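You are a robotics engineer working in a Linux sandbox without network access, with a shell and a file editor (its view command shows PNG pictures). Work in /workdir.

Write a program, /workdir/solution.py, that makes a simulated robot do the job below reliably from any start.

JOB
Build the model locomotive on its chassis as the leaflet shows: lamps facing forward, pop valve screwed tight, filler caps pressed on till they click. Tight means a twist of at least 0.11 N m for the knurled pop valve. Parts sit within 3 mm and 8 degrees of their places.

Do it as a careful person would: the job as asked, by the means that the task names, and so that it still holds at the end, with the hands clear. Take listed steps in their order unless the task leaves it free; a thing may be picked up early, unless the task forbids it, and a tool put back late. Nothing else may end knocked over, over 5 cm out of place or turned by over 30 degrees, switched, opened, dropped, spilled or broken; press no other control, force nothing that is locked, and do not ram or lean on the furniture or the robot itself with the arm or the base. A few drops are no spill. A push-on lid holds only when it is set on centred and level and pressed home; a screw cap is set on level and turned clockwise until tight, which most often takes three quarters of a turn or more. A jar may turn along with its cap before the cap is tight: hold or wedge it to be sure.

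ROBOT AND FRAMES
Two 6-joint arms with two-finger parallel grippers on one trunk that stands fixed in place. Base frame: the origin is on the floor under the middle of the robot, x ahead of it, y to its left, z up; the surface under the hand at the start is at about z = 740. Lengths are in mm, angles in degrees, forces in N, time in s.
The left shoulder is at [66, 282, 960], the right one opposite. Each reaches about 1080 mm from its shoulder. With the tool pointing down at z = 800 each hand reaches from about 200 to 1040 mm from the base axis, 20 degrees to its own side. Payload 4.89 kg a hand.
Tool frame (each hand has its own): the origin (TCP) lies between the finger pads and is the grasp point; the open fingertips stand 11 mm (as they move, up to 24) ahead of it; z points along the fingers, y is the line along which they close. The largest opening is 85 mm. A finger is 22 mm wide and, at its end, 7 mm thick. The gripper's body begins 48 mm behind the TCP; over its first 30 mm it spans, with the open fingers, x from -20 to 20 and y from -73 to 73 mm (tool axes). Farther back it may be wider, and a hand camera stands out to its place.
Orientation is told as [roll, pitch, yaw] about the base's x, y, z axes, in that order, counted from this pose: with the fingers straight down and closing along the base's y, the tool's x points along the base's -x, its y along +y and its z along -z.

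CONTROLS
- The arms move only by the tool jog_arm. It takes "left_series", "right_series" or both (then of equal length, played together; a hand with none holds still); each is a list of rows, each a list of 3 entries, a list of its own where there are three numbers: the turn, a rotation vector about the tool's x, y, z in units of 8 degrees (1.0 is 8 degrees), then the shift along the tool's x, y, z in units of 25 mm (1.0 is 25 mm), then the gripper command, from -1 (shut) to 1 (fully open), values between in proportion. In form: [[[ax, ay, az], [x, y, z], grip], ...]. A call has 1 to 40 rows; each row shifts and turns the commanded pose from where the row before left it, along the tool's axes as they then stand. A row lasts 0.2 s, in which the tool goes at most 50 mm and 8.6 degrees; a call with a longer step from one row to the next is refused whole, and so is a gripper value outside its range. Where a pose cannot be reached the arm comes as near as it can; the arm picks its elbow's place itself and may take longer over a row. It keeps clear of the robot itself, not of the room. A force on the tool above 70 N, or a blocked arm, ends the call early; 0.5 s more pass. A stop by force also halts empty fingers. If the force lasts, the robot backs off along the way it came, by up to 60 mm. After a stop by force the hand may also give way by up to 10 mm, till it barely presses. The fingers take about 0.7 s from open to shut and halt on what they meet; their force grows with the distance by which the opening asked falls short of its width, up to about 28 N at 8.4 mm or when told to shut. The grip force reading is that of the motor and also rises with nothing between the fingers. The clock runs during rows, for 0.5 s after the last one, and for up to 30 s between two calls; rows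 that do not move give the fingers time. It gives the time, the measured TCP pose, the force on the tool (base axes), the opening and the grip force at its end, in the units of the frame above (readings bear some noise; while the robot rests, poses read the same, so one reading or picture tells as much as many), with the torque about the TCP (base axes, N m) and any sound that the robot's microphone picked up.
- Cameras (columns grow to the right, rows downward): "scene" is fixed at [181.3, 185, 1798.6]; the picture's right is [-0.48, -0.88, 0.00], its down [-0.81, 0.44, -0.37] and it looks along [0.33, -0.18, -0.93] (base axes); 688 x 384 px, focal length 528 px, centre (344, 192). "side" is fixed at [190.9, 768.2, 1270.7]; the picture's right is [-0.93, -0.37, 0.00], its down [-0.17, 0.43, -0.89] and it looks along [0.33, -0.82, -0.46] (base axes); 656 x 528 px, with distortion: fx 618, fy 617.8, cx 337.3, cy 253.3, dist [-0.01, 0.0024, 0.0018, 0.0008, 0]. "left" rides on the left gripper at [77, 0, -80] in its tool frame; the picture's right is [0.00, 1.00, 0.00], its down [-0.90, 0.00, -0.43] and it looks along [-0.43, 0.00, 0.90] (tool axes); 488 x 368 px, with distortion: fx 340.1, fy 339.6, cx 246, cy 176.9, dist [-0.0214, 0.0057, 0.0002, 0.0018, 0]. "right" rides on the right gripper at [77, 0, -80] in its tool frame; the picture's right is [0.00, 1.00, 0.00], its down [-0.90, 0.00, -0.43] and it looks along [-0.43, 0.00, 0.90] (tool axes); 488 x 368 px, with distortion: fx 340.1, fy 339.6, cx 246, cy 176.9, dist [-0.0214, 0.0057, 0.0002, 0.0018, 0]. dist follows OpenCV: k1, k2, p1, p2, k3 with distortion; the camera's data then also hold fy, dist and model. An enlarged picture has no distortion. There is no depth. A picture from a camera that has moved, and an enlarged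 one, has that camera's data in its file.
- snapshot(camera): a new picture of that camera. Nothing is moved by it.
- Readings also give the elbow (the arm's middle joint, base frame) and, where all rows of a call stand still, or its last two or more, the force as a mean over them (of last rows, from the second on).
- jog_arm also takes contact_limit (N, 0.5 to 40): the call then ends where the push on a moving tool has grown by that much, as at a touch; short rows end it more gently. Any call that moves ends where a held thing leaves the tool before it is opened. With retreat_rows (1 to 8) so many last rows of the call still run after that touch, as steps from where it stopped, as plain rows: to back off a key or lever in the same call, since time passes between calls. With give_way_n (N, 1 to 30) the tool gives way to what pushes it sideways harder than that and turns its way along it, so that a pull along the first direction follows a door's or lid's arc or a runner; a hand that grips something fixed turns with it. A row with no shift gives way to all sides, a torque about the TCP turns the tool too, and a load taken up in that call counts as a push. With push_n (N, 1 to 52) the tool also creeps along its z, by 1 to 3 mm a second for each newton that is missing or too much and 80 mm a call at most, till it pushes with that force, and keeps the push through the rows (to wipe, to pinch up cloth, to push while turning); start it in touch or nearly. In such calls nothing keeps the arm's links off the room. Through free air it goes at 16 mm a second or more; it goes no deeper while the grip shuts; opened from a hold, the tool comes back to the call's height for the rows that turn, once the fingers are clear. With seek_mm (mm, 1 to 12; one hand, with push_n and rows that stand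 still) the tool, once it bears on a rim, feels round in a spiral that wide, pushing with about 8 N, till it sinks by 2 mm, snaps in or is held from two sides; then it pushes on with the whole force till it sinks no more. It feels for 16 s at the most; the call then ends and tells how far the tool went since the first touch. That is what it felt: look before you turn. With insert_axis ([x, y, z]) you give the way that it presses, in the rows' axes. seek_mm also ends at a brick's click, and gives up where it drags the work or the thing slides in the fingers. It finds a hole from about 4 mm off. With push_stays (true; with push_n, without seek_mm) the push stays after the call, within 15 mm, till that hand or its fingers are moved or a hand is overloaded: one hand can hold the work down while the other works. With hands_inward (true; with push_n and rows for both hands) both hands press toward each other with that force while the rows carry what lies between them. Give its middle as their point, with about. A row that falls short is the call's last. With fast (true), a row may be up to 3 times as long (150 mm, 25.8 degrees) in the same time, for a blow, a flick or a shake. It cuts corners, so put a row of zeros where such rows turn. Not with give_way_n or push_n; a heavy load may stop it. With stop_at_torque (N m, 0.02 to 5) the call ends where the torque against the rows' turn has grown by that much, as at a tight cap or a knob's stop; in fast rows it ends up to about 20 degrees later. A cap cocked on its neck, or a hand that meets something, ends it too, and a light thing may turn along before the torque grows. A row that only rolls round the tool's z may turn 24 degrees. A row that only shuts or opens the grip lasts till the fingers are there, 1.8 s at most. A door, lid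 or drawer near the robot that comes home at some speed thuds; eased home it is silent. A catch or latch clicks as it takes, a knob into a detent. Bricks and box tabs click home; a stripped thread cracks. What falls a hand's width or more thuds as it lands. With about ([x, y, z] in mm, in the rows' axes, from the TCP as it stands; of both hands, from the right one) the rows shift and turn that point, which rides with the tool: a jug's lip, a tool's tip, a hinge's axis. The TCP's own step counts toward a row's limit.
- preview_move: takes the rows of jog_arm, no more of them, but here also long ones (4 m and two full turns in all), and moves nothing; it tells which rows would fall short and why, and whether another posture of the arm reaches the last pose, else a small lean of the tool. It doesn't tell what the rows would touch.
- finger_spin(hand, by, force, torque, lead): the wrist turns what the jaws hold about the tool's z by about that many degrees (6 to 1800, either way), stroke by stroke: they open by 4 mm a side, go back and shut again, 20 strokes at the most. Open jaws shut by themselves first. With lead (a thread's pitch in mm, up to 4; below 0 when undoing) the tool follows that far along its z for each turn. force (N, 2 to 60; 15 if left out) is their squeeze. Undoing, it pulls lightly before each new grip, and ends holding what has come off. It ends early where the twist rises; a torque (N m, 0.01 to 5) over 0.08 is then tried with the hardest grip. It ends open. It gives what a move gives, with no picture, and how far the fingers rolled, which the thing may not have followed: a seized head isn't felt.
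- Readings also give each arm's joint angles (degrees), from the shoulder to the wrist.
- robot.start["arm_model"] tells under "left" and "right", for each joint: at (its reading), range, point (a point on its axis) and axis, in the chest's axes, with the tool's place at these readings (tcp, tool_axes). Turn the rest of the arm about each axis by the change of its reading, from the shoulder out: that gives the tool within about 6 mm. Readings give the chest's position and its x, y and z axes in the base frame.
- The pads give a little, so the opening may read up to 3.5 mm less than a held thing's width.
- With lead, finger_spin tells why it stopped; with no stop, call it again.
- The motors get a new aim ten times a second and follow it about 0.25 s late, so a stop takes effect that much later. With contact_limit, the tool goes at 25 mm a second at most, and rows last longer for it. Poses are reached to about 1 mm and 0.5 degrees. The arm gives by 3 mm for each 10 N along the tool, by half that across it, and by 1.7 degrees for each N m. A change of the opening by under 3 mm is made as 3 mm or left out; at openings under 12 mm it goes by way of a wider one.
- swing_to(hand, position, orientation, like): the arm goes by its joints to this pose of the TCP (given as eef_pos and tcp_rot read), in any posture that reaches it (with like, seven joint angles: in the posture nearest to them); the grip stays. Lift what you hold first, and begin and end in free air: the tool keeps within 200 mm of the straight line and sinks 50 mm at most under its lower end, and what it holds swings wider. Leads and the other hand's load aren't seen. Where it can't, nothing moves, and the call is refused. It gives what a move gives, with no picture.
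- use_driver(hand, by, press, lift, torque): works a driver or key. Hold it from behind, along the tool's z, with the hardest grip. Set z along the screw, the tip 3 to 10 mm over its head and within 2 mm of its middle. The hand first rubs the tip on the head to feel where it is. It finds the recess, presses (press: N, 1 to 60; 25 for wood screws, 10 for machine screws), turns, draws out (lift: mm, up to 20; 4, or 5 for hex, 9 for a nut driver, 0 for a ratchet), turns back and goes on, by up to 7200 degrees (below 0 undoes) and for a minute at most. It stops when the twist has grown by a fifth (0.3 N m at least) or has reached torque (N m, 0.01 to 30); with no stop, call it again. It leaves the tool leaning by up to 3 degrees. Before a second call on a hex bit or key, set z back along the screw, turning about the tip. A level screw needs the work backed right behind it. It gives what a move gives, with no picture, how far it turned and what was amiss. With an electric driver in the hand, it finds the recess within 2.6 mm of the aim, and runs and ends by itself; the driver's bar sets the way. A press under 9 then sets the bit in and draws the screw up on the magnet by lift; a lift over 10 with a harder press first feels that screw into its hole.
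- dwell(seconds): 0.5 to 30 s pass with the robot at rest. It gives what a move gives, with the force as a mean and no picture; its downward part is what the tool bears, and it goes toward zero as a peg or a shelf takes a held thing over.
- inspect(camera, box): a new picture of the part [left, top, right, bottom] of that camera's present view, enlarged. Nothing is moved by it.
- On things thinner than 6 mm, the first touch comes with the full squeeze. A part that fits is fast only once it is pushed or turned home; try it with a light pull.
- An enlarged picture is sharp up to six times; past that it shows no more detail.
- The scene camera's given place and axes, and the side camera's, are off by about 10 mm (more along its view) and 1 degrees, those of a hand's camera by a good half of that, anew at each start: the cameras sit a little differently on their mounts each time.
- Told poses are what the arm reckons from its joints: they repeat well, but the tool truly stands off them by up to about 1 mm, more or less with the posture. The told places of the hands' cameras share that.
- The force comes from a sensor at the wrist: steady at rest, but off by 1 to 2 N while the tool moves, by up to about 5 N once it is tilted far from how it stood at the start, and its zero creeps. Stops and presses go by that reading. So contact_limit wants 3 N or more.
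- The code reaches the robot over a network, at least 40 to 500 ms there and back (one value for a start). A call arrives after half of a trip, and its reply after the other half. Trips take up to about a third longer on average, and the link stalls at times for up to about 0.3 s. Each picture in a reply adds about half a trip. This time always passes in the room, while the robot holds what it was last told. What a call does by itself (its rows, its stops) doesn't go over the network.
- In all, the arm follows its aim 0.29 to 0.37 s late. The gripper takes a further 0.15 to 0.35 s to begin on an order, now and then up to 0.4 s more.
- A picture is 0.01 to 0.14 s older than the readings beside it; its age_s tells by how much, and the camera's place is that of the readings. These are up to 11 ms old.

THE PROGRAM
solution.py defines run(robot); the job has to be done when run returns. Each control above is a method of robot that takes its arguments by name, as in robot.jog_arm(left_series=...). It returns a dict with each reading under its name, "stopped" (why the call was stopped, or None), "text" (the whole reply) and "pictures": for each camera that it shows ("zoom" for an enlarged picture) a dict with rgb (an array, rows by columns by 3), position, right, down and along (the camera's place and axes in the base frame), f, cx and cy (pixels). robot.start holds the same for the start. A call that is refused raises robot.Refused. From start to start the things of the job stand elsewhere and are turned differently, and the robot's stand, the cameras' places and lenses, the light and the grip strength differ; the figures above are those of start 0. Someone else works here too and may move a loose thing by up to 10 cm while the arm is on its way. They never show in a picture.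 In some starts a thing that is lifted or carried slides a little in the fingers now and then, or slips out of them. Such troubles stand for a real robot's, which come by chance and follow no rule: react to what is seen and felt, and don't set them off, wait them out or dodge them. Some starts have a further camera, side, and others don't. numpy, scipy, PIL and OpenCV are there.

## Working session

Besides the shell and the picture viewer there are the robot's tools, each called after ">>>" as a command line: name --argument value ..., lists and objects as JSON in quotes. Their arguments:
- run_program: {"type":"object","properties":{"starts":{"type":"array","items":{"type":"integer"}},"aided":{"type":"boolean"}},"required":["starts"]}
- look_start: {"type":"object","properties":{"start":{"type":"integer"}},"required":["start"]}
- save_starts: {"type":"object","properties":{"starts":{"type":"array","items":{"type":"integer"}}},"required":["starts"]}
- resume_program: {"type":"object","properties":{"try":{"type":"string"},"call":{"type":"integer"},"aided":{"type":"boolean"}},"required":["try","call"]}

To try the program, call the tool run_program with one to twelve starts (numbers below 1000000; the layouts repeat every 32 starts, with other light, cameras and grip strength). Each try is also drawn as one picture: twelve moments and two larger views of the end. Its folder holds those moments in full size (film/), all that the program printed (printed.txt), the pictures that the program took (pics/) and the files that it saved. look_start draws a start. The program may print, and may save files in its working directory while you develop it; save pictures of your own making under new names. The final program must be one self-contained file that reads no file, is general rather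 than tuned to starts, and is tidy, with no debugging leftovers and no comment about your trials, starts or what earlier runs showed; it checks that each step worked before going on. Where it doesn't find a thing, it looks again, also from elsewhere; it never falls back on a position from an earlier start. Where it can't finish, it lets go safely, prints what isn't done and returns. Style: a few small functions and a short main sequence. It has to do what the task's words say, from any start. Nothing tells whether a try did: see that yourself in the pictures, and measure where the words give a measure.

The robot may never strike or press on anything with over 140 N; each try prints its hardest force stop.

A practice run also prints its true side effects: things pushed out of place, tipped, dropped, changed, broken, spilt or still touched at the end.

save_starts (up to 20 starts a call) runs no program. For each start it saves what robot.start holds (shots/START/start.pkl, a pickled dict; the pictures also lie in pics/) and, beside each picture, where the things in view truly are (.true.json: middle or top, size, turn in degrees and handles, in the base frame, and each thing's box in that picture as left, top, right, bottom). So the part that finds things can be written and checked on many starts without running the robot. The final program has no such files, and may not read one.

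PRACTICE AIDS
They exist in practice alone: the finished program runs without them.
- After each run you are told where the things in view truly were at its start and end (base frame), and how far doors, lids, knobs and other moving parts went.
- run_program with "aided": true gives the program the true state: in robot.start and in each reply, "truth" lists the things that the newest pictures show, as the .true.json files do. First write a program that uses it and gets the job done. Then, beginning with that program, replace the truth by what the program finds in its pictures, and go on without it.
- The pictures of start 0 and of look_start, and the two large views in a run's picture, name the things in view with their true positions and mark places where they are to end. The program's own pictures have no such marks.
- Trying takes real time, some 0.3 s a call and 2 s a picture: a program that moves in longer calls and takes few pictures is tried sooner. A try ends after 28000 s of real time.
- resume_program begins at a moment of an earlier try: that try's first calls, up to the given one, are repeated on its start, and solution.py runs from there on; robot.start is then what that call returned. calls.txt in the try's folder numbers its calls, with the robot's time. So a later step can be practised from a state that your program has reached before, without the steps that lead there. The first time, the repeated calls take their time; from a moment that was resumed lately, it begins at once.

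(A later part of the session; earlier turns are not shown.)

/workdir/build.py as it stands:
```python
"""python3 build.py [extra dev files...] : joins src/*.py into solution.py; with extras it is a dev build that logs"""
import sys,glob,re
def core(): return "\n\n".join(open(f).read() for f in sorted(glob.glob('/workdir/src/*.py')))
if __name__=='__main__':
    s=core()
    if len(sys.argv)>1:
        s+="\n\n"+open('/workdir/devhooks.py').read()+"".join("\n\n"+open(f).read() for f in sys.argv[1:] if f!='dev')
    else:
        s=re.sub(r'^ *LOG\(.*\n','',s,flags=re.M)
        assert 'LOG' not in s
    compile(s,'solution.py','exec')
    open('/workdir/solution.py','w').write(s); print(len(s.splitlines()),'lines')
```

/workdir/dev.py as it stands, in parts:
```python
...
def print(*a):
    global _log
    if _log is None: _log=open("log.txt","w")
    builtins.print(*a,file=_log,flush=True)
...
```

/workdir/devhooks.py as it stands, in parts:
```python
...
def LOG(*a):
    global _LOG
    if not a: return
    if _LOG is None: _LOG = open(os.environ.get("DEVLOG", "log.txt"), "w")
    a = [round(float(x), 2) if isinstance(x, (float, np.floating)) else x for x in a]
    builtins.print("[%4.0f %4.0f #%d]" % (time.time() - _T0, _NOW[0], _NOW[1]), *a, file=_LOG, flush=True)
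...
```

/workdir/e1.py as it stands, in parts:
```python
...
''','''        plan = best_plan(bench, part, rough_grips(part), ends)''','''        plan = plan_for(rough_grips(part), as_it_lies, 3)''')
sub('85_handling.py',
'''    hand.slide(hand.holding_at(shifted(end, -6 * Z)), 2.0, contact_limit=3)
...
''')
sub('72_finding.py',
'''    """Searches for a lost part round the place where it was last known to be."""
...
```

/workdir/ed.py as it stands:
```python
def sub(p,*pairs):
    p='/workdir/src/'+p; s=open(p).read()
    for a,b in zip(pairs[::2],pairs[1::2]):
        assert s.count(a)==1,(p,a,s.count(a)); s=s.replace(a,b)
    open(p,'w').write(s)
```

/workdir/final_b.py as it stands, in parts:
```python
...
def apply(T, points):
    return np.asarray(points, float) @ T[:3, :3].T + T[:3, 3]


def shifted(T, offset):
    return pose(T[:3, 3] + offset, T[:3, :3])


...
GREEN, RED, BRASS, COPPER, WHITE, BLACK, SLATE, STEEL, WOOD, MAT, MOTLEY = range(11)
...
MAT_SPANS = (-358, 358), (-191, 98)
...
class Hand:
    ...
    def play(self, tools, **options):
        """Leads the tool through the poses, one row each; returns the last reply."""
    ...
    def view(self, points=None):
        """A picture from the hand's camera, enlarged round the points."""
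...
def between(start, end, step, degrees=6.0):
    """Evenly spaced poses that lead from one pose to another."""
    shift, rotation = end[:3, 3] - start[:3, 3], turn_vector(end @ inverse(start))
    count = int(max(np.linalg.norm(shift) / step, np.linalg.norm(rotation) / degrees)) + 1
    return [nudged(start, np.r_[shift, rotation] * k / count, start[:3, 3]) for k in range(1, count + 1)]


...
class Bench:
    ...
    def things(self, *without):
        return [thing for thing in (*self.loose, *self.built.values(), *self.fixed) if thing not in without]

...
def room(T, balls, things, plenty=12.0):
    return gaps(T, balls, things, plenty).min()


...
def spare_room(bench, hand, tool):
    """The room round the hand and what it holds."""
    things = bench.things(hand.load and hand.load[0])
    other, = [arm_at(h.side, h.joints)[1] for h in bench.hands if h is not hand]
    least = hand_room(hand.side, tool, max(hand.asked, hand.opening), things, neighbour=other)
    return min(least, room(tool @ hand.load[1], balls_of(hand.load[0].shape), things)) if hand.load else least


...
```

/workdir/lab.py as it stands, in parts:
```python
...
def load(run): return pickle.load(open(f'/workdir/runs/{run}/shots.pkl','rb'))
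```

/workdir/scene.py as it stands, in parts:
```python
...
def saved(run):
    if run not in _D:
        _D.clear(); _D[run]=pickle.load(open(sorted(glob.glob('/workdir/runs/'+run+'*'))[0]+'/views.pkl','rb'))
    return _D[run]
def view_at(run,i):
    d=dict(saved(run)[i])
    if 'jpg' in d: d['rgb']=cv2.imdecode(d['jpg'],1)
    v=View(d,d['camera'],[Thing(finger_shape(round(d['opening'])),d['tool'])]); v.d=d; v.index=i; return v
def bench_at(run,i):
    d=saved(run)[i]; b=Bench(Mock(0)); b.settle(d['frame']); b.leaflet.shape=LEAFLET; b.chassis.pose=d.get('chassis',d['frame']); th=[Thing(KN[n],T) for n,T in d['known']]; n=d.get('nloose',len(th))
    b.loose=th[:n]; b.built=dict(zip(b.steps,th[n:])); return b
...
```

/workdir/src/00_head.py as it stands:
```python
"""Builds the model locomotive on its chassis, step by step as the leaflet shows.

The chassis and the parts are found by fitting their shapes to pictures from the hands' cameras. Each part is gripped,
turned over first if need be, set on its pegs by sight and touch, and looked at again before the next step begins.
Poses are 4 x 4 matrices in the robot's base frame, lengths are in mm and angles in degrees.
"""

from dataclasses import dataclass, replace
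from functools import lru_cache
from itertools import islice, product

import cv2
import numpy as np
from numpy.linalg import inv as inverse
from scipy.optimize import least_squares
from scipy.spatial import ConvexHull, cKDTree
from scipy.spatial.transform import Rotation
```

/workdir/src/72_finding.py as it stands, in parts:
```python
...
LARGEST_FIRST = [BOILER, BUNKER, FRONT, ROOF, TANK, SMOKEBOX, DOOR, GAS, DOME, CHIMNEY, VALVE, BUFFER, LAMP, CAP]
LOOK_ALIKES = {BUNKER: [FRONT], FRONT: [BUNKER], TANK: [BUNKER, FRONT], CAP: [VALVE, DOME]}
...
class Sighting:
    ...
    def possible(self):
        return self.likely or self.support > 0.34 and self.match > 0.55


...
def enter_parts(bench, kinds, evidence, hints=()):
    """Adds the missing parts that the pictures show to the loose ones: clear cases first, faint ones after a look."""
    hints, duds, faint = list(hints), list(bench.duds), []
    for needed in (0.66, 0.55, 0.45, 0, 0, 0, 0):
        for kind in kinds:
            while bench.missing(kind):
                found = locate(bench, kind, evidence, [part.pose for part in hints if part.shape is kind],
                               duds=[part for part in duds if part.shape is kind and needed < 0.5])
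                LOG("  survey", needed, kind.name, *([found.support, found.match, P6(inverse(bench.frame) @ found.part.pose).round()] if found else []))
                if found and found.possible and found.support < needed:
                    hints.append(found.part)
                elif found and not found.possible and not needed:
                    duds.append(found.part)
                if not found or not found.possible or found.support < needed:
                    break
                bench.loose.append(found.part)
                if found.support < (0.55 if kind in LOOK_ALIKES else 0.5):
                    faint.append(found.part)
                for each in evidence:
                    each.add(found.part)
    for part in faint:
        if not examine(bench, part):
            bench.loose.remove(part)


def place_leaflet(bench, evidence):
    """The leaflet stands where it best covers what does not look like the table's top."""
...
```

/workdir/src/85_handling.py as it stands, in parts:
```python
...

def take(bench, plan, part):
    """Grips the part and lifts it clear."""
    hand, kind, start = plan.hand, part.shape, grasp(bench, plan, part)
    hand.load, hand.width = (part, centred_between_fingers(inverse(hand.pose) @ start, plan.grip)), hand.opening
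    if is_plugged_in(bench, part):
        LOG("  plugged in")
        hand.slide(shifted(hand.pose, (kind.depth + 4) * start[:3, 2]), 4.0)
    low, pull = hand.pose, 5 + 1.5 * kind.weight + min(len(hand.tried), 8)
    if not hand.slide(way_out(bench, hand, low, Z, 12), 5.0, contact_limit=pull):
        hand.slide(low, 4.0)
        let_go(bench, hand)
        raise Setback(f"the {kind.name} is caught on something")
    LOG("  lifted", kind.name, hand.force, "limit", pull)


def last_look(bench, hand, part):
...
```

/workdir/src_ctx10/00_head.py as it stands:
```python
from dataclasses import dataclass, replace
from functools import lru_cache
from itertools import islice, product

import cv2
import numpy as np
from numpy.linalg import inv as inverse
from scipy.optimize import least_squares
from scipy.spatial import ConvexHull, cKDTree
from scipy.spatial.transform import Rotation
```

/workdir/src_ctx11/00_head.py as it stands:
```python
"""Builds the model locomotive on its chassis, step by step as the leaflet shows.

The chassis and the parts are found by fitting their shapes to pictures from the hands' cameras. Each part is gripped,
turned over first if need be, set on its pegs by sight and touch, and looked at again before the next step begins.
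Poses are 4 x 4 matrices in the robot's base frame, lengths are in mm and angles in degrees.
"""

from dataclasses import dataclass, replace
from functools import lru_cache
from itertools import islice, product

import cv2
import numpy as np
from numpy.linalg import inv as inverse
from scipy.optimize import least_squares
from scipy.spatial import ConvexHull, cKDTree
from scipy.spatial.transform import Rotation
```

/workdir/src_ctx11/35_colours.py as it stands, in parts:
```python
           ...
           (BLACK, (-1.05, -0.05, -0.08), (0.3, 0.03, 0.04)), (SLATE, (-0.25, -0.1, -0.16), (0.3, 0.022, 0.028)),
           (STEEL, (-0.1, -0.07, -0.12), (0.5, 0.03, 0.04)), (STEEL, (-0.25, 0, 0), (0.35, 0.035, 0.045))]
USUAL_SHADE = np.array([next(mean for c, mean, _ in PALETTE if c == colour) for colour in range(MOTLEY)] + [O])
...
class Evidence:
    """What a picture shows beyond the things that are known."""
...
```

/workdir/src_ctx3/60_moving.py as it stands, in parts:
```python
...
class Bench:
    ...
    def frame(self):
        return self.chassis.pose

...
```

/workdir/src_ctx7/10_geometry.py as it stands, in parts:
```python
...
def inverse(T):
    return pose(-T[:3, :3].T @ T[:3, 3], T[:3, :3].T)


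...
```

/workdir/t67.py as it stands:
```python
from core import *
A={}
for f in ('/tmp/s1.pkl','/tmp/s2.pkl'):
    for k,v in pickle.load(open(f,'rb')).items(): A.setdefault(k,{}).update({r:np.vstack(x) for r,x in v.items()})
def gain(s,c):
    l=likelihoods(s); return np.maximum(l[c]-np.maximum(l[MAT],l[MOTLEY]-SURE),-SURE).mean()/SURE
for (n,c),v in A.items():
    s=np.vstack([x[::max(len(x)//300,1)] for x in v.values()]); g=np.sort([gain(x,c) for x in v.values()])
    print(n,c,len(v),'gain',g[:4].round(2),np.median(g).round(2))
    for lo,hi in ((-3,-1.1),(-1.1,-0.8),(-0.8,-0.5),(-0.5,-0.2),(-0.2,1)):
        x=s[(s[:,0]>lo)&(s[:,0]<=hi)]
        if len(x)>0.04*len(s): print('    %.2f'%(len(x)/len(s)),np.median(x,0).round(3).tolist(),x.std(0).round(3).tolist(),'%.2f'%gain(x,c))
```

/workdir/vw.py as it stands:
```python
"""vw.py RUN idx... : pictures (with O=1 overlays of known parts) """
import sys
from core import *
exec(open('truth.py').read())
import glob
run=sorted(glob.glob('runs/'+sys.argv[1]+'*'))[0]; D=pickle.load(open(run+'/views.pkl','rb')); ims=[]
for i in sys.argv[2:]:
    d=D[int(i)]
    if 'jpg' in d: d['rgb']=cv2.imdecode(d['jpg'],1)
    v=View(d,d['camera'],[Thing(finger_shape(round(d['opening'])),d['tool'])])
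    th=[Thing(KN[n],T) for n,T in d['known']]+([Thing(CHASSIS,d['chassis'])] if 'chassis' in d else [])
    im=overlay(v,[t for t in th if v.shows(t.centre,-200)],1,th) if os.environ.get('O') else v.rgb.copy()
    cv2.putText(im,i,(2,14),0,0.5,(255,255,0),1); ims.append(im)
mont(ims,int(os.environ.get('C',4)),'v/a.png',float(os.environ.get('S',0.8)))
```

```bash
cd /workdir; export OMP_NUM_THREADS=1 OPENBLAS_NUM_THREADS=1 DEVLOG=/tmp/x.log; python3 - <<'E'
from ed import sub
sub('35_colours.py',
"""           (STEEL, (-0.1, -0.07, -0.12), (0.5, 0.03, 0.04)), (STEEL, (-0.25, 0, 0), (0.35, 0.035, 0.045))]""",
"""           (SLATE, (-0.62, -0.055, -0.095), (0.22, 0.025, 0.03)),
           (STEEL, (-0.1, -0.07, -0.12), (0.5, 0.03, 0.04)), (STEEL, (-0.25, 0, 0), (0.35, 0.035, 0.045))]""")
sub('72_finding.py',
"        return self.likely or self.support > 0.34 and self.match > 0.55",
"        return self.likely or self.match > -0.4 and self.support + self.match / 10 > 0.41",
"                if found.support < (0.55 if kind in LOOK_ALIKES else 0.5):",
"                if not found.likely or found.support < (0.55 if kind in LOOK_ALIKES else 0.5):")
E
python3 t67.py | grep "gain"; cat > t68.py <<'E'
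"""replay of the first survey, all kinds; compares with what the run settled on"""
import sys
from core import *
exec(open('scene.py').read())
def examine(b,p,search=True): p.faint=True; return True
enter_parts.__globals__['examine']=examine
for run in sys.argv[1:]:
    D=saved(run); idx=[i for i,d in enumerate(D[:60]) if d['by']=='overlook'][:32]
    vs=[view_at(run,i) for i in idx]
    b=bench_at(run,idx[-1]+1); ref=b.loose; b.loose=[]; b.rng=np.random.default_rng(5)
    ev=[Evidence(v,b.things(b.leaflet),v.d['cast']) for v in vs]; place_leaflet(b,ev); t=time.time()
    enter_parts(b,LARGEST_FIRST,ev)
    odd=[p for p in b.loose if not any(r.shape is p.shape and np.linalg.norm(r.centre-p.centre)<8 for r in ref)]
    print(run,'%.0fs'%(time.time()-t),len(b.loose),'faint',[p.shape.name for p in b.loose if hasattr(p,'faint')],'odd',[(p.shape.name,apply(inverse(b.frame),p.centre).round().tolist()) for p in odd],flush=True)
E
(python3 t68.py 040_start63 035_start80 040_start53 039_start31 034_start48 036_start50 > /tmp/a.txt 2>&1 &); timeout 570 python3 t68.py 035_start71 035_start99 040_start57 040_start60 034_start49 036_start51 > /tmp/b.txt 2>&1; cat /tmp/a.txt /tmp/b.txt
```

```text
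lamp 4 32 gain [0.19 0.26 0.3  0.33] 0.49
cab roof 6 29 gain [0.32 0.84 0.85 0.85] 0.92
smokebox 5 32 gain [0.48 0.49 0.52 0.53] 0.67
smokebox door^ 6 9 gain [0.71 0.71 0.74 0.75] 0.76
chimney 5 29 gain [-0.73 -0.43 -0.4  -0.13] 0.15
smokebox door 6 21 gain [0.61 0.7  0.75 0.76] 0.84
040_start63 119s 18 faint ['cab front', 'gas tank', 'dome'] odd [('smokebox door', [227.0, -51.0, -45.0])]
035_start80 68s 18 faint ['cab front', 'coal bunker'] odd [('cab front', [-222.0, -45.0, -21.0]), ('coal bunker', [-307.0, -47.0, -21.0])]
040_start53 39s 18 faint [] odd []
039_start31 41s 18 faint [] odd []
035_start71 37s 18 faint [] odd [('cab roof', [343.0, -120.0, -68.0])]
035_start99 72s 18 faint [] odd []
040_start57 32s 18 faint [] odd []
040_start60 52s 18 faint ['coal bunker'] odd []
034_start49 48s 18 faint [] odd []
036_start51 42s 18 faint [] odd [('cab roof', [347.0, -138.0, -60.0])]
```

```bash
cd /workdir; pkill -f t68.py; python3 build.py dev
```

```text
2482 lines
```

>>> run_program --starts '[63,95,55,56,58,61]'

```text
start 63: the program ran to its end; ended at 1916 s after 857 calls; force stops 0; side effects: none; picture: runs/041_start63/film.png
truly, at the start (base frame, mm): side tank middle [369.0, 313.0, 767.0], turned 95.0 degrees; side tank middle [418.0, 123.0, 767.0], turned 140.0 degrees; green boiler middle [593.0, 232.0, 785.0], turned -90.0 degrees; black smokebox middle [416.0, -133.0, 786.0], turned -45.0 degrees; smokebox door middle [480.0, -258.0, 777.0], turned -90.0 degrees; copper capped chimney middle [347.0, -433.0, 763.0], turned -161.0 degrees; brass dome middle [564.0, -276.0, 764.0], turned 163.0 degrees; red gas tank middle [498.0, -209.0, 771.0], turned 149.0 degrees; cab front middle [483.0, 192.0, 797.0], turned -90.0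 degrees; coal bunker middle [483.0, 277.0, 797.0], turned -90.0 degrees; cab roof middle [423.0, -338.0, 765.0], turned -90.0 degrees; front buffer middle [412.0, -256.0, 756.0], turned 161.0 degrees; white head lamp middle [315.0, -5.0, 748.0], turned -102.0 degrees; front buffer middle [347.0, -156.0, 756.0], turned -33.0 degrees; white head lamp middle [356.0, 32.0, 761.0], turned 150.0 degrees; tank filler cap middle [435.0, 52.0, 755.0], turned -90.0 degrees
truly, at the end (base frame, mm): side tank middle [491.0, -30.0, 839.0], turned -90.0 degrees; side tank middle [570.0, -30.0, 839.0], turned -90.0 degrees; green boiler middle [530.0, -35.0, 857.0], turned -90.0 degrees; black smokebox middle [530.0, -111.0, 858.0], turned -89.0 degrees; smokebox door middle [530.0, -131.0, 854.0], turned -89.0 degrees; copper capped chimney middle [530.0, -111.0, 906.0], turned -122.0 degrees; brass dome middle [531.0, -57.0, 895.0], turned -123.0 degrees; red gas tank middle [530.0, 53.0, 843.0], turned 166.0 degrees; cab front middle [530.0, 30.0, 869.0], turned -90.0 degrees; coal bunker middle [530.0, 81.0, 869.0], turned -89.0 degrees; cab roof middle [530.0, 52.0, 919.0], turned 90.0 degrees; front buffer middle [563.0, -153.0, 807.0], turned -91.0 degrees; white head lamp middle [489.0, -142.0, 833.0], turned -90.0 degrees; front buffer middle [498.0, -153.0, 807.0], turned -90.0 degrees; white head lamp middle [572.0, -142.0, 833.0], turned -89.0 degrees; tank filler cap middle [492.0, -30.0, 859.0], turned -122.0 degrees
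The locomotive is built.

start 95: the program ran to its end; ended at 1706 s after 919 calls; force stops 0; side effects: none; picture: runs/041_start95/film.png
truly, at the start (base frame, mm): side tank middle [369.0, 313.0, 767.0], turned 95.0 degrees; side tank middle [418.0, 123.0, 767.0], turned 140.0 degrees; green boiler middle [593.0, 232.0, 785.0], turned -90.0 degrees; black smokebox middle [416.0, -133.0, 786.0], turned -45.0 degrees; smokebox door middle [480.0, -258.0, 777.0], turned -90.0 degrees; copper capped chimney middle [347.0, -433.0, 763.0], turned -161.0 degrees; brass dome middle [564.0, -276.0, 764.0], turned 163.0 degrees; red gas tank middle [498.0, -209.0, 771.0], turned 149.0 degrees; cab front middle [483.0, 192.0, 797.0], turned -90.0 degrees; coal bunker middle [483.0, 277.0, 797.0], turned -90.0 degrees; cab roof middle [423.0, -338.0, 765.0], turned -90.0 degrees; front buffer middle [412.0, -256.0, 756.0], turned 161.0 degrees; white head lamp middle [315.0, -5.0, 748.0], turned -102.0 degrees; front buffer middle [347.0, -156.0, 756.0], turned -33.0 degrees; white head lamp middle [356.0, 32.0, 761.0], turned 150.0 degrees; tank filler cap middle [435.0, 52.0, 755.0], turned -90.0 degrees
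truly, at the end (base frame, mm): side tank middle [491.0, -30.0, 839.0], turned -90.0 degrees; side tank middle [569.0, -30.0, 839.0], turned -90.0 degrees; green boiler middle [530.0, -35.0, 857.0], turned -90.0 degrees; black smokebox middle [530.0, -111.0, 858.0], turned -90.0 degrees; smokebox door middle [530.0, -131.0, 855.0], turned -90.0 degrees; copper capped chimney middle [530.0, -111.0, 906.0], turned -129.0 degrees; brass dome middle [530.0, -57.0, 895.0], turned -25.0 degrees; red gas tank middle [530.0, 53.0, 843.0], turned -28.0 degrees; cab front middle [530.0, 30.0, 869.0], turned -90.0 degrees; coal bunker middle [530.0, 81.0, 869.0], turned -90.0 degrees; cab roof middle [531.0, 52.0, 919.0], turned -90.0 degrees; front buffer middle [563.0, -153.0, 807.0], turned -90.0 degrees; white head lamp middle [489.0, -142.0, 833.0], turned -90.0 degrees; front buffer middle [498.0, -152.0, 807.0], turned -91.0 degrees; white head lamp middle [571.0, -142.0, 833.0], turned -90.0 degrees; tank filler cap middle [491.0, -30.0, 859.0], turned -153.0 degrees
Setback: the boiler has left the fingers.
Setback: the buffer has left the fingers.
The locomotive is built.

start 55: the program ran to its end; ended at 2077 s after 945 calls; force stops 0; side effects: none; picture: runs/041_start55/film.png
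truly, at the start (base frame, mm): side tank middle [468.0, 372.0, 763.0], turned -95.0 degrees; side tank middle [477.0, 127.0, 767.0], turned -90.0 degrees; green boiler middle [712.0, 307.0, 785.0], turned 11.0 degrees; black smokebox middle [442.0, -22.0, 786.0], turned 72.0 degrees; smokebox door middle [672.0, -199.0, 768.0], turned -166.0 degrees; copper capped chimney middle [649.0, -296.0, 772.0], turned 19.0 degrees; brass dome middle [587.0, -352.0, 764.0], turned 124.0 degrees; red gas tank middle [496.0, -138.0, 771.0], turned -137.0 degrees; cab front middle [583.0, 192.0, 797.0], turned -90.0 degrees; coal bunker middle [583.0, 277.0, 797.0], turned -90.0 degrees; cab roof middle [460.0, -352.0, 760.0], turned -170.0 degrees; front buffer middle [463.0, -242.0, 757.0], turned -76.0 degrees; white head lamp middle [713.0, 84.0, 761.0], turned -78.0 degrees; front buffer middle [444.0, -181.0, 757.0], turned 88.0 degrees; white head lamp middle [443.0, 134.0, 761.0], turned -97.0 degrees; tank filler cap middle [535.0, 52.0, 755.0], turned -90.0 degrees
truly, at the end (base frame, mm): side tank middle [591.0, -31.0, 839.0], turned 90.0 degrees; side tank middle [669.0, -31.0, 839.0], turned 90.0 degrees; green boiler middle [630.0, -36.0, 857.0], turned -89.0 degrees; black smokebox middle [630.0, -112.0, 858.0], turned -90.0 degrees; smokebox door middle [630.0, -132.0, 855.0], turned -90.0 degrees; copper capped chimney middle [630.0, -111.0, 906.0], turned -165.0 degrees; brass dome middle [631.0, -58.0, 895.0], turned -58.0 degrees; red gas tank middle [630.0, 52.0, 843.0], turned 0.0 degrees; cab front middle [630.0, 29.0, 869.0], turned -90.0 degrees; coal bunker middle [630.0, 80.0, 869.0], turned -91.0 degrees; cab roof middle [629.0, 51.0, 919.0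], turned 90.0 degrees; front buffer middle [663.0, -153.0, 807.0], turned -90.0 degrees; white head lamp middle [589.0, -143.0, 833.0], turned -91.0 degrees; front buffer middle [598.0, -153.0, 807.0], turned -90.0 degrees; white head lamp middle [671.0, -143.0, 833.0], turned -90.0 degrees; tank filler cap middle [669.0, -31.0, 858.0], turned -95.0 degrees
Setback: the filler cap is no longer where it was.
Setback: the gas tank would not go on.
The locomotive is built.

start 56: the program ran to its end; ended at 1731 s after 921 calls; force stops 0; side effects: none; picture: runs/041_start56/film.png
truly, at the start (base frame, mm): side tank middle [636.0, 351.0, 758.0], turned -179.0 degrees; side tank middle [577.0, 94.0, 767.0], turned 114.0 degrees; green boiler middle [783.0, 334.0, 776.0], turned -131.0 degrees; black smokebox middle [760.0, -298.0, 786.0], turned -124.0 degrees; smokebox door middle [680.0, -308.0, 777.0], turned -90.0 degrees; copper capped chimney middle [829.0, -479.0, 763.0], turned -55.0 degrees; brass dome middle [914.0, -382.0, 754.0], turned -82.0 degrees; red gas tank middle [549.0, -304.0, 771.0], turned 107.0 degrees; cab front middle [683.0, 142.0, 797.0], turned -90.0 degrees; coal bunker middle [683.0, 227.0, 797.0], turned -90.0 degrees; cab roof middle [638.0, -446.0, 757.0], turned -89.0 degrees; front buffer middle [542.0, -225.0, 755.0], turned -35.0 degrees; white head lamp middle [807.0, 103.0, 761.0], turned 50.0 degrees; front buffer middle [592.0, -135.0, 757.0], turned 175.0 degrees; white head lamp middle [540.0, -49.0, 761.0], turned 63.0 degrees; tank filler cap middle [635.0, 2.0, 755.0], turned -90.0 degrees
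truly, at the end (base frame, mm): side tank middle [692.0, -80.0, 839.0], turned -90.0 degrees; side tank middle [770.0, -80.0, 839.0], turned -90.0 degrees; green boiler middle [731.0, -85.0, 857.0], turned -90.0 degrees; black smokebox middle [731.0, -161.0, 858.0], turned -89.0 degrees; smokebox door middle [731.0, -181.0, 855.0], turned -89.0 degrees; copper capped chimney middle [730.0, -161.0, 906.0], turned -29.0 degrees; brass dome middle [731.0, -107.0, 895.0], turned 14.0 degrees; red gas tank middle [731.0, 3.0, 843.0], turned -26.0 degrees; cab front middle [731.0, -20.0, 869.0], turned -90.0 degrees; coal bunker middle [731.0, 31.0, 869.0], turned -90.0 degrees; cab roof middle [731.0, 2.0, 919.0], turned 90.0 degrees; front buffer middle [699.0, -202.0, 807.0], turned -90.0 degrees; white head lamp middle [690.0, -192.0, 833.0], turned -90.0 degrees; front buffer middle [763.0, -202.0, 807.0], turned -90.0 degrees; white head lamp middle [772.0, -192.0, 833.0], turned -90.0 degrees; tank filler cap middle [770.0, -80.0, 858.0], turned -70.0 degrees
Setback: the buffer has left the fingers.
The locomotive is built.

start 58: the program ran to its end; ended at 1716 s after 863 calls; force stops 0; side effects: none; picture: runs/041_start58/film.png
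truly, at the start (base frame, mm): side tank middle [643.0, 398.0, 758.0], turned -37.0 degrees; side tank middle [498.0, 114.0, 767.0], turned -42.0 degrees; green boiler middle [716.0, 259.0, 785.0], turned 119.0 degrees; black smokebox middle [645.0, -216.0, 786.0], turned 175.0 degrees; smokebox door middle [580.0, -258.0, 777.0], turned -90.0 degrees; copper capped chimney middle [712.0, -293.0, 772.0], turned 96.0 degrees; brass dome middle [664.0, -290.0, 764.0], turned -40.0 degrees; red gas tank middle [554.0, -210.0, 771.0], turned -167.0 degrees; cab front middle [583.0, 192.0, 797.0], turned -90.0 degrees; coal bunker middle [583.0, 277.0, 797.0], turned -90.0 degrees; cab roof middle [524.0, -436.0, 753.0], turned 134.0 degrees; front buffer middle [511.0, -152.0, 756.0], turned 25.0 degrees; white head lamp middle [512.0, 42.0, 761.0], turned 71.0 degrees; front buffer middle [479.0, -242.0, 756.0], turned 16.0 degrees; white head lamp middle [475.0, 22.0, 761.0], turned 78.0 degrees; tank filler cap middle [627.0, 140.0, 755.0], turned -71.0 degrees
truly, at the end (base frame, mm): side tank middle [591.0, -30.0, 839.0], turned -90.0 degrees; side tank middle [669.0, -30.0, 839.0], turned 90.0 degrees; green boiler middle [630.0, -35.0, 857.0], turned -89.0 degrees; black smokebox middle [631.0, -111.0, 858.0], turned -91.0 degrees; smokebox door middle [630.0, -131.0, 854.0], turned -90.0 degrees; copper capped chimney middle [631.0, -110.0, 906.0], turned 100.0 degrees; brass dome middle [630.0, -57.0, 895.0], turned 89.0 degrees; red gas tank middle [630.0, 53.0, 843.0], turned -57.0 degrees; cab front middle [631.0, 30.0, 869.0], turned -90.0 degrees; coal bunker middle [631.0, 81.0, 869.0], turned -90.0 degrees; cab roof middle [631.0, 52.0, 919.0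], turned 90.0 degrees; front buffer middle [663.0, -152.0, 807.0], turned -90.0 degrees; white head lamp middle [671.0, -142.0, 833.0], turned -90.0 degrees; front buffer middle [599.0, -152.0, 807.0], turned -90.0 degrees; white head lamp middle [589.0, -142.0, 833.0], turned -91.0 degrees; tank filler cap middle [591.0, -30.0, 858.0], turned -3.0 degrees
Setback: the cab roof has left the fingers.
The locomotive is built.

start 61: the program ran to its end; ended at 3579 s after 1804 calls; force stops 0; side effects: loco tank1 on the floor; picture: runs/041_start61/film.png
truly, at the start (base frame, mm): side tank middle [391.0, 264.0, 763.0], turned -45.0 degrees; side tank middle [308.0, -114.0, 752.0], turned 79.0 degrees; green boiler middle [584.0, 171.0, 785.0], turned -82.0 degrees; black smokebox middle [600.0, -314.0, 786.0], turned -28.0 degrees; smokebox door middle [512.0, -303.0, 768.0], turned -139.0 degrees; copper capped chimney middle [488.0, -486.0, 772.0], turned -112.0 degrees; brass dome middle [617.0, -478.0, 764.0], turned -60.0 degrees; red gas tank middle [406.0, -232.0, 771.0], turned -10.0 degrees; cab front middle [483.0, 92.0, 797.0], turned -90.0 degrees; coal bunker middle [483.0, 177.0, 797.0], turned -90.0 degrees; cab roof middle [367.0, -443.0, 761.0], turned -73.0 degrees; front buffer middle [349.0, -293.0, 756.0], turned -180.0 degrees; white head lamp middle [356.0, -349.0, 761.0], turned -27.0 degrees; front buffer middle [416.0, -365.0, 757.0], turned 83.0 degrees; white head lamp middle [356.0, -203.0, 761.0], turned -127.0 degrees; tank filler cap middle [434.0, -116.0, 755.0], turned -160.0 degrees
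truly, at the end (base frame, mm): side tank middle [569.0, -130.0, 839.0], turned 90.0 degrees; side tank middle [448.0, -189.0, 12.0], turned -20.0 degrees; green boiler middle [544.0, -409.0, 774.0], turned 61.0 degrees; black smokebox middle [600.0, -314.0, 786.0], turned -28.0 degrees; smokebox door middle [455.0, 171.0, 768.0], turned -82.0 degrees; copper capped chimney middle [488.0, -486.0, 772.0], turned -112.0 degrees; brass dome middle [617.0, -478.0, 764.0], turned -60.0 degrees; red gas tank middle [406.0, -232.0, 771.0], turned -10.0 degrees; cab front middle [483.0, 92.0, 797.0], turned -90.0 degrees; coal bunker middle [609.0, 226.0, 798.0], turned -23.0 degrees; cab roof middle [367.0, -443.0, 761.0], turned -73.0 degrees; front buffer middle [349.0, -293.0, 756.0], turned -180.0 degrees; white head lamp middle [356.0, -349.0, 761.0], turned -27.0 degrees; front buffer middle [416.0, -365.0, 757.0], turned 83.0 degrees; white head lamp middle [356.0, -203.0, 761.0], turned -126.0 degrees; tank filler cap middle [438.0, -119.0, 755.0], turned -155.0 degrees
Setback: the side tank has left the fingers.
Setback: the boiler has left the fingers.
solution.py:697: RuntimeWarning: divide by zero encountered in divide
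  u, v = (((e.view.middle[k] + e.view.f * points[:, k] / points[:, 2]) / 2 + 0.5).astype(int) for k in (0, 1))
solution.py:697: RuntimeWarning: invalid value encountered in cast
  u, v = (((e.view.middle[k] + e.view.f * points[:, k] / points[:, 2]) / 2 + 0.5).astype(int) for k in (0, 1))
Setback: the boiler has left the fingers.
Setback: the coal bunker has left the fingers.
Stopped: no side tank was found.
Not done: side tank, filler cap, filler cap, boiler, smokebox, chimney, dome, pop valve, smokebox door, gas tank, coal bunker, cab front, cab roof, buffer, buffer, lamp, lamp.
```

```bash
cd /workdir; n=$(grep -n "SETBACK the side tank" runs/041_start61/log.txt | head -1 | cut -d: -f1); sed -n "$((n-14)),$((n+4))p" runs/041_start61/log.txt | cut -c1-200; sed -n '/^def rest_pose/,$p' src/60_moving.py; grep -n "TABLE_TOP\|MAT_SPANS" src/20_things.py
```

```text
[ 290  158 #90]   survey 0.45 coal bunker 0.54 0.77 [-307.  -46.  -70.    1.   -0.    0.]
[ 301  158 #90]   survey 0.45 cab front 0.49 0.81 [-221.  -45.  -70.    1.   -1.   -0.]
[ 308  158 #90]   survey 0.45 side tank 0.75 0.75 [ -13. -204.  -69.   89.   -9.   -9.]
[ 329  206 #98]   examined coal bunker left 45 0.65 0.74 0.0 [-0.4 -1.  -1.6 -1.2 -0.  -0.4]
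[ 334  206 #98]   rival cab front 0.51 0.66 0.51
[ 344  218 #104]   examined cab front left 47 0.7 0.86 0.0 [-0.8 -2.3 -1.6 -0.3  0.9  0.2]
[ 407  218 #104] ===== side tank
[ 419  257 #110]   examined side tank left 49 0.76 0.87 1.0 [ 0.5  0.1 -0.2  1.  -0.1 -0.1]
[ 424  257 #110]   setting down side tank 5.67 [-0.64  0.    0.77 30.73] 4.5
[ 424  257 #110]   plan left cost 4.5 w 29.8 grip [22.28 19.99 14.9 ] leans [np.float64(30.0), np.float64(71.0)]
[ 428  271 #115]   last look 50 0.86 146 [-0.01 -0.01  0.08] [-0.15 -0.04 -0.03]
[ 429  277 #118]   gripped side tank opening 30.0 of 29.8 miss [ 0.08 -0.91 -0.81  0.13 -0.09  0.37] F [-0.5 -0.9 -0.3]
[ 430  278 #119]   lifted side tank [-1.  -0.9 -2.4] limit 8.52
[ 433  281 #121]    < jog_arm {} {'stopped': 'stopped in row 4 (left hand): the held thing left the tool; the commanded pose is now the measured one', 'heard': 'thud', 'stopped in row 4 (left hand)': 
[ 433  281 #121] SETBACK the side tank has left the fingers 
[ 435  285 #123] ===== side tank
[ 441  297 #130]   chassis anew 51 [0.84 0.84 0.84] [ 0.18 -0.09  0.   -0.    0.   -0.32] [ 0.18 -0.09  0.   -0.    0.   -0.32]
[ 447  308 #142]   moved? smokebox door 0.39 76
[ 450  308 #142]   survey 0.66 side tank 0.33 -0.96 [ -27. -197.  -28.   86.   20.  -22.]
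def rest_pose(side):
    return pose(at(150, -850, 1100) * MIRROR[side], DOWN)


@lru_cache(maxsize=None)
def resting_neighbour(side):
    other, = set(MIRROR) - {side}
    return arm_at(other, joints_for(other, rest_pose(other))[0])[1]


def apart(balls, others):
    return (np.linalg.norm(balls[:, None, :3] - others[:, :3], axis=2) - balls[:, 3:] - others[:, 3]).min()


def hand_room(side, tool, opening, things, plenty=12.0, neighbour=None):
    """The room round the hand and its arm at this pose; below zero if the arm cannot take it."""
    joints, margin = joints_for(side, tool)
    balls = hand_balls(round(opening))
    least = room(tool, balls, things, plenty) if margin > -1 else -20.0
    if least < 0:
        return least
    arm, other = arm_at(side, joints)[1], resting_neighbour(side) if neighbour is None else neighbour
    hand = np.c_[apply(tool, balls[::25, :3]), balls[::25, 3]]
    return min(room(pose(), arm[12:] + [0, 0, 0, 8], things, least), apart(hand, arm[:12]) - 30,
               apart(np.vstack([arm, hand]), other) - 40)


def leg(side, start, end, step):
    """Poses along a straight line, turned as the joints would turn the tool by themselves."""
    first, last = (joints_for(side, T)[0] for T in (start, end))
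    count = int(max(np.linalg.norm(end[:3, 3] - start[:3, 3]) / step, np.abs(last - first).max() * 4 / step)) + 1
    tools = [start]
    for share in np.arange(1, count + 1) / count:
        turned_to = arm_at(side, first + share * (last - first))[0][:3, :3] if share < 1 else end[:3, :3]
        tools += between(tools[-1], pose(start[:3, 3] + share * (end[:3, 3] - start[:3, 3]), turned_to), step * 1.2, 8.0)
    return tools[1:]


def routes(hand, target, rng):
    """Corner poses of ways to the target, the plainest first."""
    yield [target]
    start = hand.pose
    inside, outside = (pose(spot * MIRROR[hand.side], DOWN) for spot in (at(500, -150, 1080), at(470, -560, 1100)))
    for vias in ([], [outside], [inside]):
        for rise in (0, 15, 35, 60, 100, 150, 220):
            top = max(start[2, 3], target[2, 3]) + rise
            yield [shifted(start, (top - start[2, 3]) * Z), *vias, shifted(target, (top - target[2, 3]) * Z), target]
        for way in (40, 90, 150):
            yield [advanced(start, -way), *vias, advanced(target, -way), target]
            yield [shifted(advanced(start, -way), way * Z), *vias, shifted(advanced(target, -way), way * Z), target]
    for _ in range(30):
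        hub = inside[:3, 3] + rng.uniform(-1, 1, 3) * [150, 400, 120]
        backed = [shifted(advanced(T, -rng.uniform(0, 60)), rng.uniform(0, 40) * Z) for T in (start, target)]
        drawn = [shifted(T, rng.uniform(0, 0.7) * (hub - T[:3, 3]) + rng.uniform(0, 80) * Z) for T in backed]
        yield [backed[0], *drawn, backed[1], target]


def spare_room(bench, hand, tool):
    """The room round the hand and what it holds."""
    things = bench.things(hand.load and hand.load[0])
    other, = [arm_at(h.side, h.joints)[1] for h in bench.hands if h is not hand]
    least = hand_room(hand.side, tool, max(hand.asked, hand.opening), things, neighbour=other)
    return min(least, room(tool @ hand.load[1], balls_of(hand.load[0].shape), things)) if hand.load else least


def way_out(bench, hand, tool, direction, least):
    """The nearest pose along the direction at which the hand is in free air, or else the roomiest within reach."""
    tools = [shifted(tool, way * direction) for way in np.arange(least, 120, 6)]
    tools = [T for T in tools if joints_for(hand.side, T)[1] > -1]
    return max(tools, key=lambda T: min(round(spare_room(bench, hand, T)), 9), default=tool)


def wriggle_free(bench, hand):
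    """Leads the hand by small steps toward free air and away from the joints' limits; tells whether it moved."""
    def ease(tool):
        return min(spare_room(bench, hand, tool), 9) + min(joints_for(hand.side, tool)[1], 20) / 5

    tools = [hand.pose]
    while len(tools) < 30:
        steps = bench.rng.uniform(-1, 1, (40, 6)) * [3, 3, 3, 2, 2, 2] + np.r_[Z, O]
        best = max((nudged(tools[-1], step, tools[-1][:3, 3]) for step in steps), key=ease)
        if ease(best) < ease(tools[-1]) + 0.05:
            break
        tools.append(best)
    if len(tools) > 1:
        hand.play(tools[1:], contact_limit=10)
    return len(tools) > 1


def low_route(bench, hand, target, bow):
    """Corner poses of a way, bent aside by `bow`, that carries the load just over whatever is under it.

    With them comes the harm that a fall on the way might do, which grows with the height and near the mat's rim."""
    def bottom(tool):
        return apply(tool @ hand.load[1], hand.load[0].shape.hull)[:, 2].min() - bench.frame[2, 3] - MAT_TOP

    tools, aside = [hand.pose, *leg(hand.side, hand.pose, target, 20.0)], bow * np.cross(Z, (target - hand.pose)[:3, 3])
    for k, share in enumerate(np.linspace(0, 1, len(tools))):
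        tools[k] = shifted(tools[k], np.sin(np.pi * share) * aside + (0 < share < 1) * (25 - bottom(tools[k])) * Z)
        for _ in range(16 * (0 < share < 1)):
            lack = 11 - spare_room(bench, hand, tools[k])
            if lack <= 0:
                break
            tools[k] = shifted(tools[k], (lack + 5) * Z)
    tools, steps = np.array(tools), np.arange(len(tools))
    tools[:, 2, 3] = (tools[:, 2, 3] - 30 * np.maximum(np.abs(steps - steps[:, None]) - 1, 0)).max(1)
    outward = np.abs((inverse(bench.frame) @ tools @ hand.load[1])[1:, 1, 3] - np.mean(MAT_SPANS[1])) - 110
    lengths = np.linalg.norm(np.diff(tools[:, :3, 3], axis=0), axis=1)
    return np.sum(lengths * [bottom(tool) for tool in tools[1:]] * (1 + np.maximum(outward, 0) / 20)), [*tools, target]


def find_route(bench, hand, target):
    """Legs of a way to the target that keeps clear of everything, or None."""
    ends = [(hand.pose, spare_room(bench, hand, hand.pose)), (target, max(spare_room(bench, hand, target), 2.0))]
    low = [low_route(bench, hand, target, bow) for bow in (0, -0.15, 0.15, -0.35, 0.35) if hand.load]
    low = [corners for _, corners in sorted(low, key=lambda way: way[0])]

    def clear(tool):
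        wanted = [gap - 1 + 0.05 * np.linalg.norm((tool - T)[:3, 3]) for T, gap in ends]
        return spare_room(bench, hand, tool) >= min(enough, *wanted)

    trials = [(7.0, corners) for corners in low]
    trials += [(enough, corners) for enough in (10.0, 5.0, 2.0) for corners in routes(hand, target, bench.rng)]
    for enough, corners in trials:
        pairs = [(a, b) for a, b in zip([hand.pose, *corners], corners) if b is target or not np.allclose(a, b)]
        tools = np.array([hand.pose] + [tool for a, b in pairs for tool in leg(hand.side, a, b, 12.0)])
        joints, margins = joints_for(hand.side, tools)
        smooth = np.abs(np.diff(joints, axis=0)).max(initial=0) < 20
        if (smooth and margins.min() >= min(0, margins[[0, -1]].min() - 0.5)
                and all(clear(tools[k]) for k in sorted(range(1, len(tools)), key=lambda k: k * 0.618 % 1))
                and hand.reaches(tools[::-(len(tools) // 40 + 1)][::-1])):
            return pairs
    return None


def follow(hand, route):
    tools, heading = [], None
    for start, end in route:
        before, heading = heading, (end - start)[:3, 3]
        if tools and angle_between(before, heading) > 40:
            tools.append(start)             # a pause, or the arm would cut the corner
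        tools += leg(hand.side, start, end, 22.0 if hand.load else 36.0)
    stopped = hand.play(tools)["stopped"]
    if stopped or np.linalg.norm((hand.pose - tools[-1])[:3, 3]) > 12:
        raise Setback(stopped or "the arm fell short")


def travel(bench, hand, target):
    """Takes the hand to the target through free air."""
    route = find_route(bench, hand, target)
    if not route and wriggle_free(bench, hand):
        route = find_route(bench, hand, target)
    if not route:
        raise Setback("no free way for the hand")
    follow(hand, route)


def ready_fingers(bench, hand, opening):
    """Opens or shuts the empty fingers, after backing off until nothing is in their sweep."""
    def free(tool):
        sweep = np.linspace(hand.opening, opening, 6)
        return all(hand_room(hand.side, tool, width, bench.things()) > 5 for width in sweep)

    if not free(hand.pose):
        tools = [shifted(hand.pose, far * way) for far in range(10, 130, 10) for way in (-hand.pose[:3, 2], Z)]
        travel(bench, hand, next(filter(free, tools), rest_pose(hand.side)))
    hand.set_fingers(opening)


def is_parked(hand):
    return np.linalg.norm((hand.pose - rest_pose(hand.side))[:3, 3]) < 30


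def park(bench, hand):
    if not is_parked(hand):
        travel(bench, hand, rest_pose(hand.side))


def make_way_for(bench, hand):
    park(bench, *[other for other in bench.hands if other is not hand])
6:MAT_TOP, TABLE_TOP = -72.0, -81.0
7:MAT_SPANS = (-358, 358), (-191, 98)
111:              (MOTLEY, (-141, -124), (-53, 53), (-25, -0.5)), (MAT, *MAT_SPANS, (TABLE_TOP, MAT_TOP)),
112:              (WOOD, *TABLE_SPANS, (-120, TABLE_TOP)), (MOTLEY, (-1200, 1200), (316, 400), (-120, 900))]
```

```bash
cd /workdir; export OMP_NUM_THREADS=1 OPENBLAS_NUM_THREADS=1 DEVLOG=/tmp/x.log; grep -n "TABLE_SPANS =" src/*.py; sed -n '/^def is_vacant/,/^def will_be_shut_in/p' src/80_gripping.py; sed -n '118,122p' runs/041_start61/calls.txt; O=1 C=4 S=0.7 python3 vw.py 041_start61 48 49 50 51
```

```text
src/20_things.py:8:TABLE_SPANS = (-548, 548), (-229, 314)
def is_vacant(bench, part, T):
    """Whether the part would have room at this pose on the mat."""
    return room(shifted(T, 6 * Z), balls_of(part.shape), bench.things(part)) > 4


def plan_setting_down(bench, part):
    """A move to a free spot that turns the part readier to go on, or else leaves it lying as it does, or None."""
    hand = max(bench.hands, key=lambda hand: ease_of_reach(hand, part.centre[None])[0])
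    kind, spot = part.shape, free_spot(bench, hand, part, part.centre)
    places = [pose(spot, turn(Z, yaw)) for yaw in bench.rng.permutation(18) * 20]
    as_it_lies = grounded(kind, pose(O, level(part)[:3, :3]) @ pose(-kind.centre))
    grips, halves = grips_for(kind), kind.twins[::max(len(kind.twins) // 2, 1)]

    def plan_for(grips, T, count):
        vacant = [place @ T for place in places if is_vacant(bench, part, place @ T)][:count]
        return best_plan(bench, part, grips, [end @ half for end in vacant for half in halves]) if vacant else None

    taking, options = grips.holds + ground_costs(kind, as_it_lies), []
    now = (kind.rests[:, None] @ kind.twins @ inverse(as_it_lies))[..., 2, 2].max(1).argmax()
    for left, ways in ways_to_set_down(kind):
        if left < ways_to_set_down(kind)[now][0] - 0.5:
            options += sorted([(left + np.min(taking + costs), T) for T, costs in ways], key=lambda option: option[0])[:4]
    for total, T in sorted(options, key=lambda option: option[0])[:8]:
        plan = total < np.inf and plan_for(grips, T, len(places))
        LOG("  setting down", kind.name, total, T[2].round(2), plan and plan.cost)
        if plan and plan.cost < total + 2:
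            return plan
    plan = plan_for(grips, as_it_lies, 3)
    LOG("  as it lies", plan and plan.cost)
    if not plan and kind.radius < OPEN / 2 - USUAL_GAP:
        plan = plan_for(rough_grips(part), as_it_lies, 3)
        LOG("  rough", plan and plan.cost)
        return plan and replace(plan, slack=plan.width - 4, cost=plan.cost + AWKWARD)
    return plan
118 276.6 s jog_arm
119 278.4 s jog_arm
120 279.5 s preview_move
121 281.2 s jog_arm
122 283.0 s jog_arm
```

View /workdir/v/a.png

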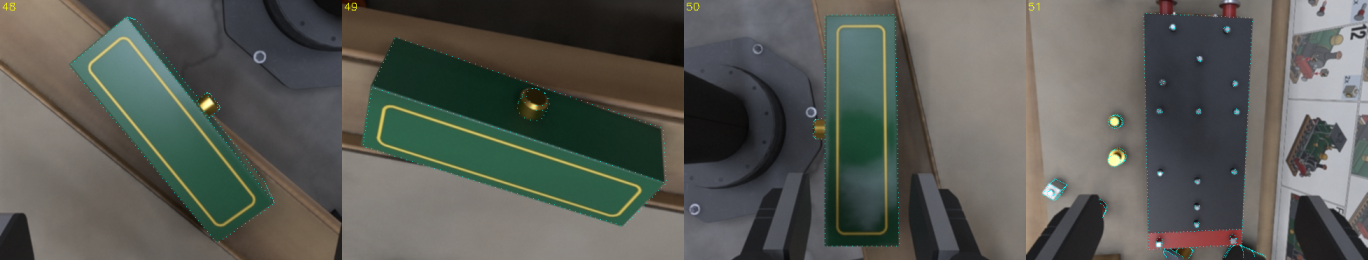

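```bash
cd /workdir; export OMP_NUM_THREADS=1 OPENBLAS_NUM_THREADS=1 DEVLOG=/tmp/x.log; grep -n "itertools" src/00_head.py; python3 - <<'E'
from ed import sub
sub('85_handling.py',
'''def take(bench, plan, part):''','''def draw_in(bench, hand):
    """Brings a part that was picked up near the table's edge straight in over the mat, as far as there is room."""
    way = MAT_SPANS[1][0] + 40 - apply(inverse(bench.frame), hand.load[0].centre)[1]
    path = between(hand.pose, shifted(hand.pose, way * bench.frame[:3, 1] + 9 * Z), 14.0) if way > 20 else []
    path = list(takewhile(lambda tool: spare_room(bench, hand, tool) > 5, path))
    LOG(*["  draw in", way, len(path)] * int(way > 20))
    if path:
        hand.play(path)


def take(bench, plan, part):''',
'''    LOG("  lifted", kind.name, hand.force, "limit", pull)
''','''    LOG("  lifted", kind.name, hand.force, "limit", pull)
    draw_in(bench, hand)
''')
sub('35_colours.py',
'''            u, v = (((e.view.middle[k] + e.view.f * points[:, k] / points[:, 2]) / 2 + 0.5).astype(int) for k in (0, 1))
''','''            scales = e.view.f / np.maximum(points[:, 2], 1)
            u, v = (((e.view.middle[k] + scales * points[:, k]) / 2 + 0.5).astype(int) for k in (0, 1))
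''')
s=open('src/00_head.py').read(); assert 'islice, product' in s
open('src/00_head.py','w').write(s.replace('islice, product','islice, product, takewhile'))
E
python3 build.py dev
```

```text
10:from itertools import islice, product
2494 lines
```

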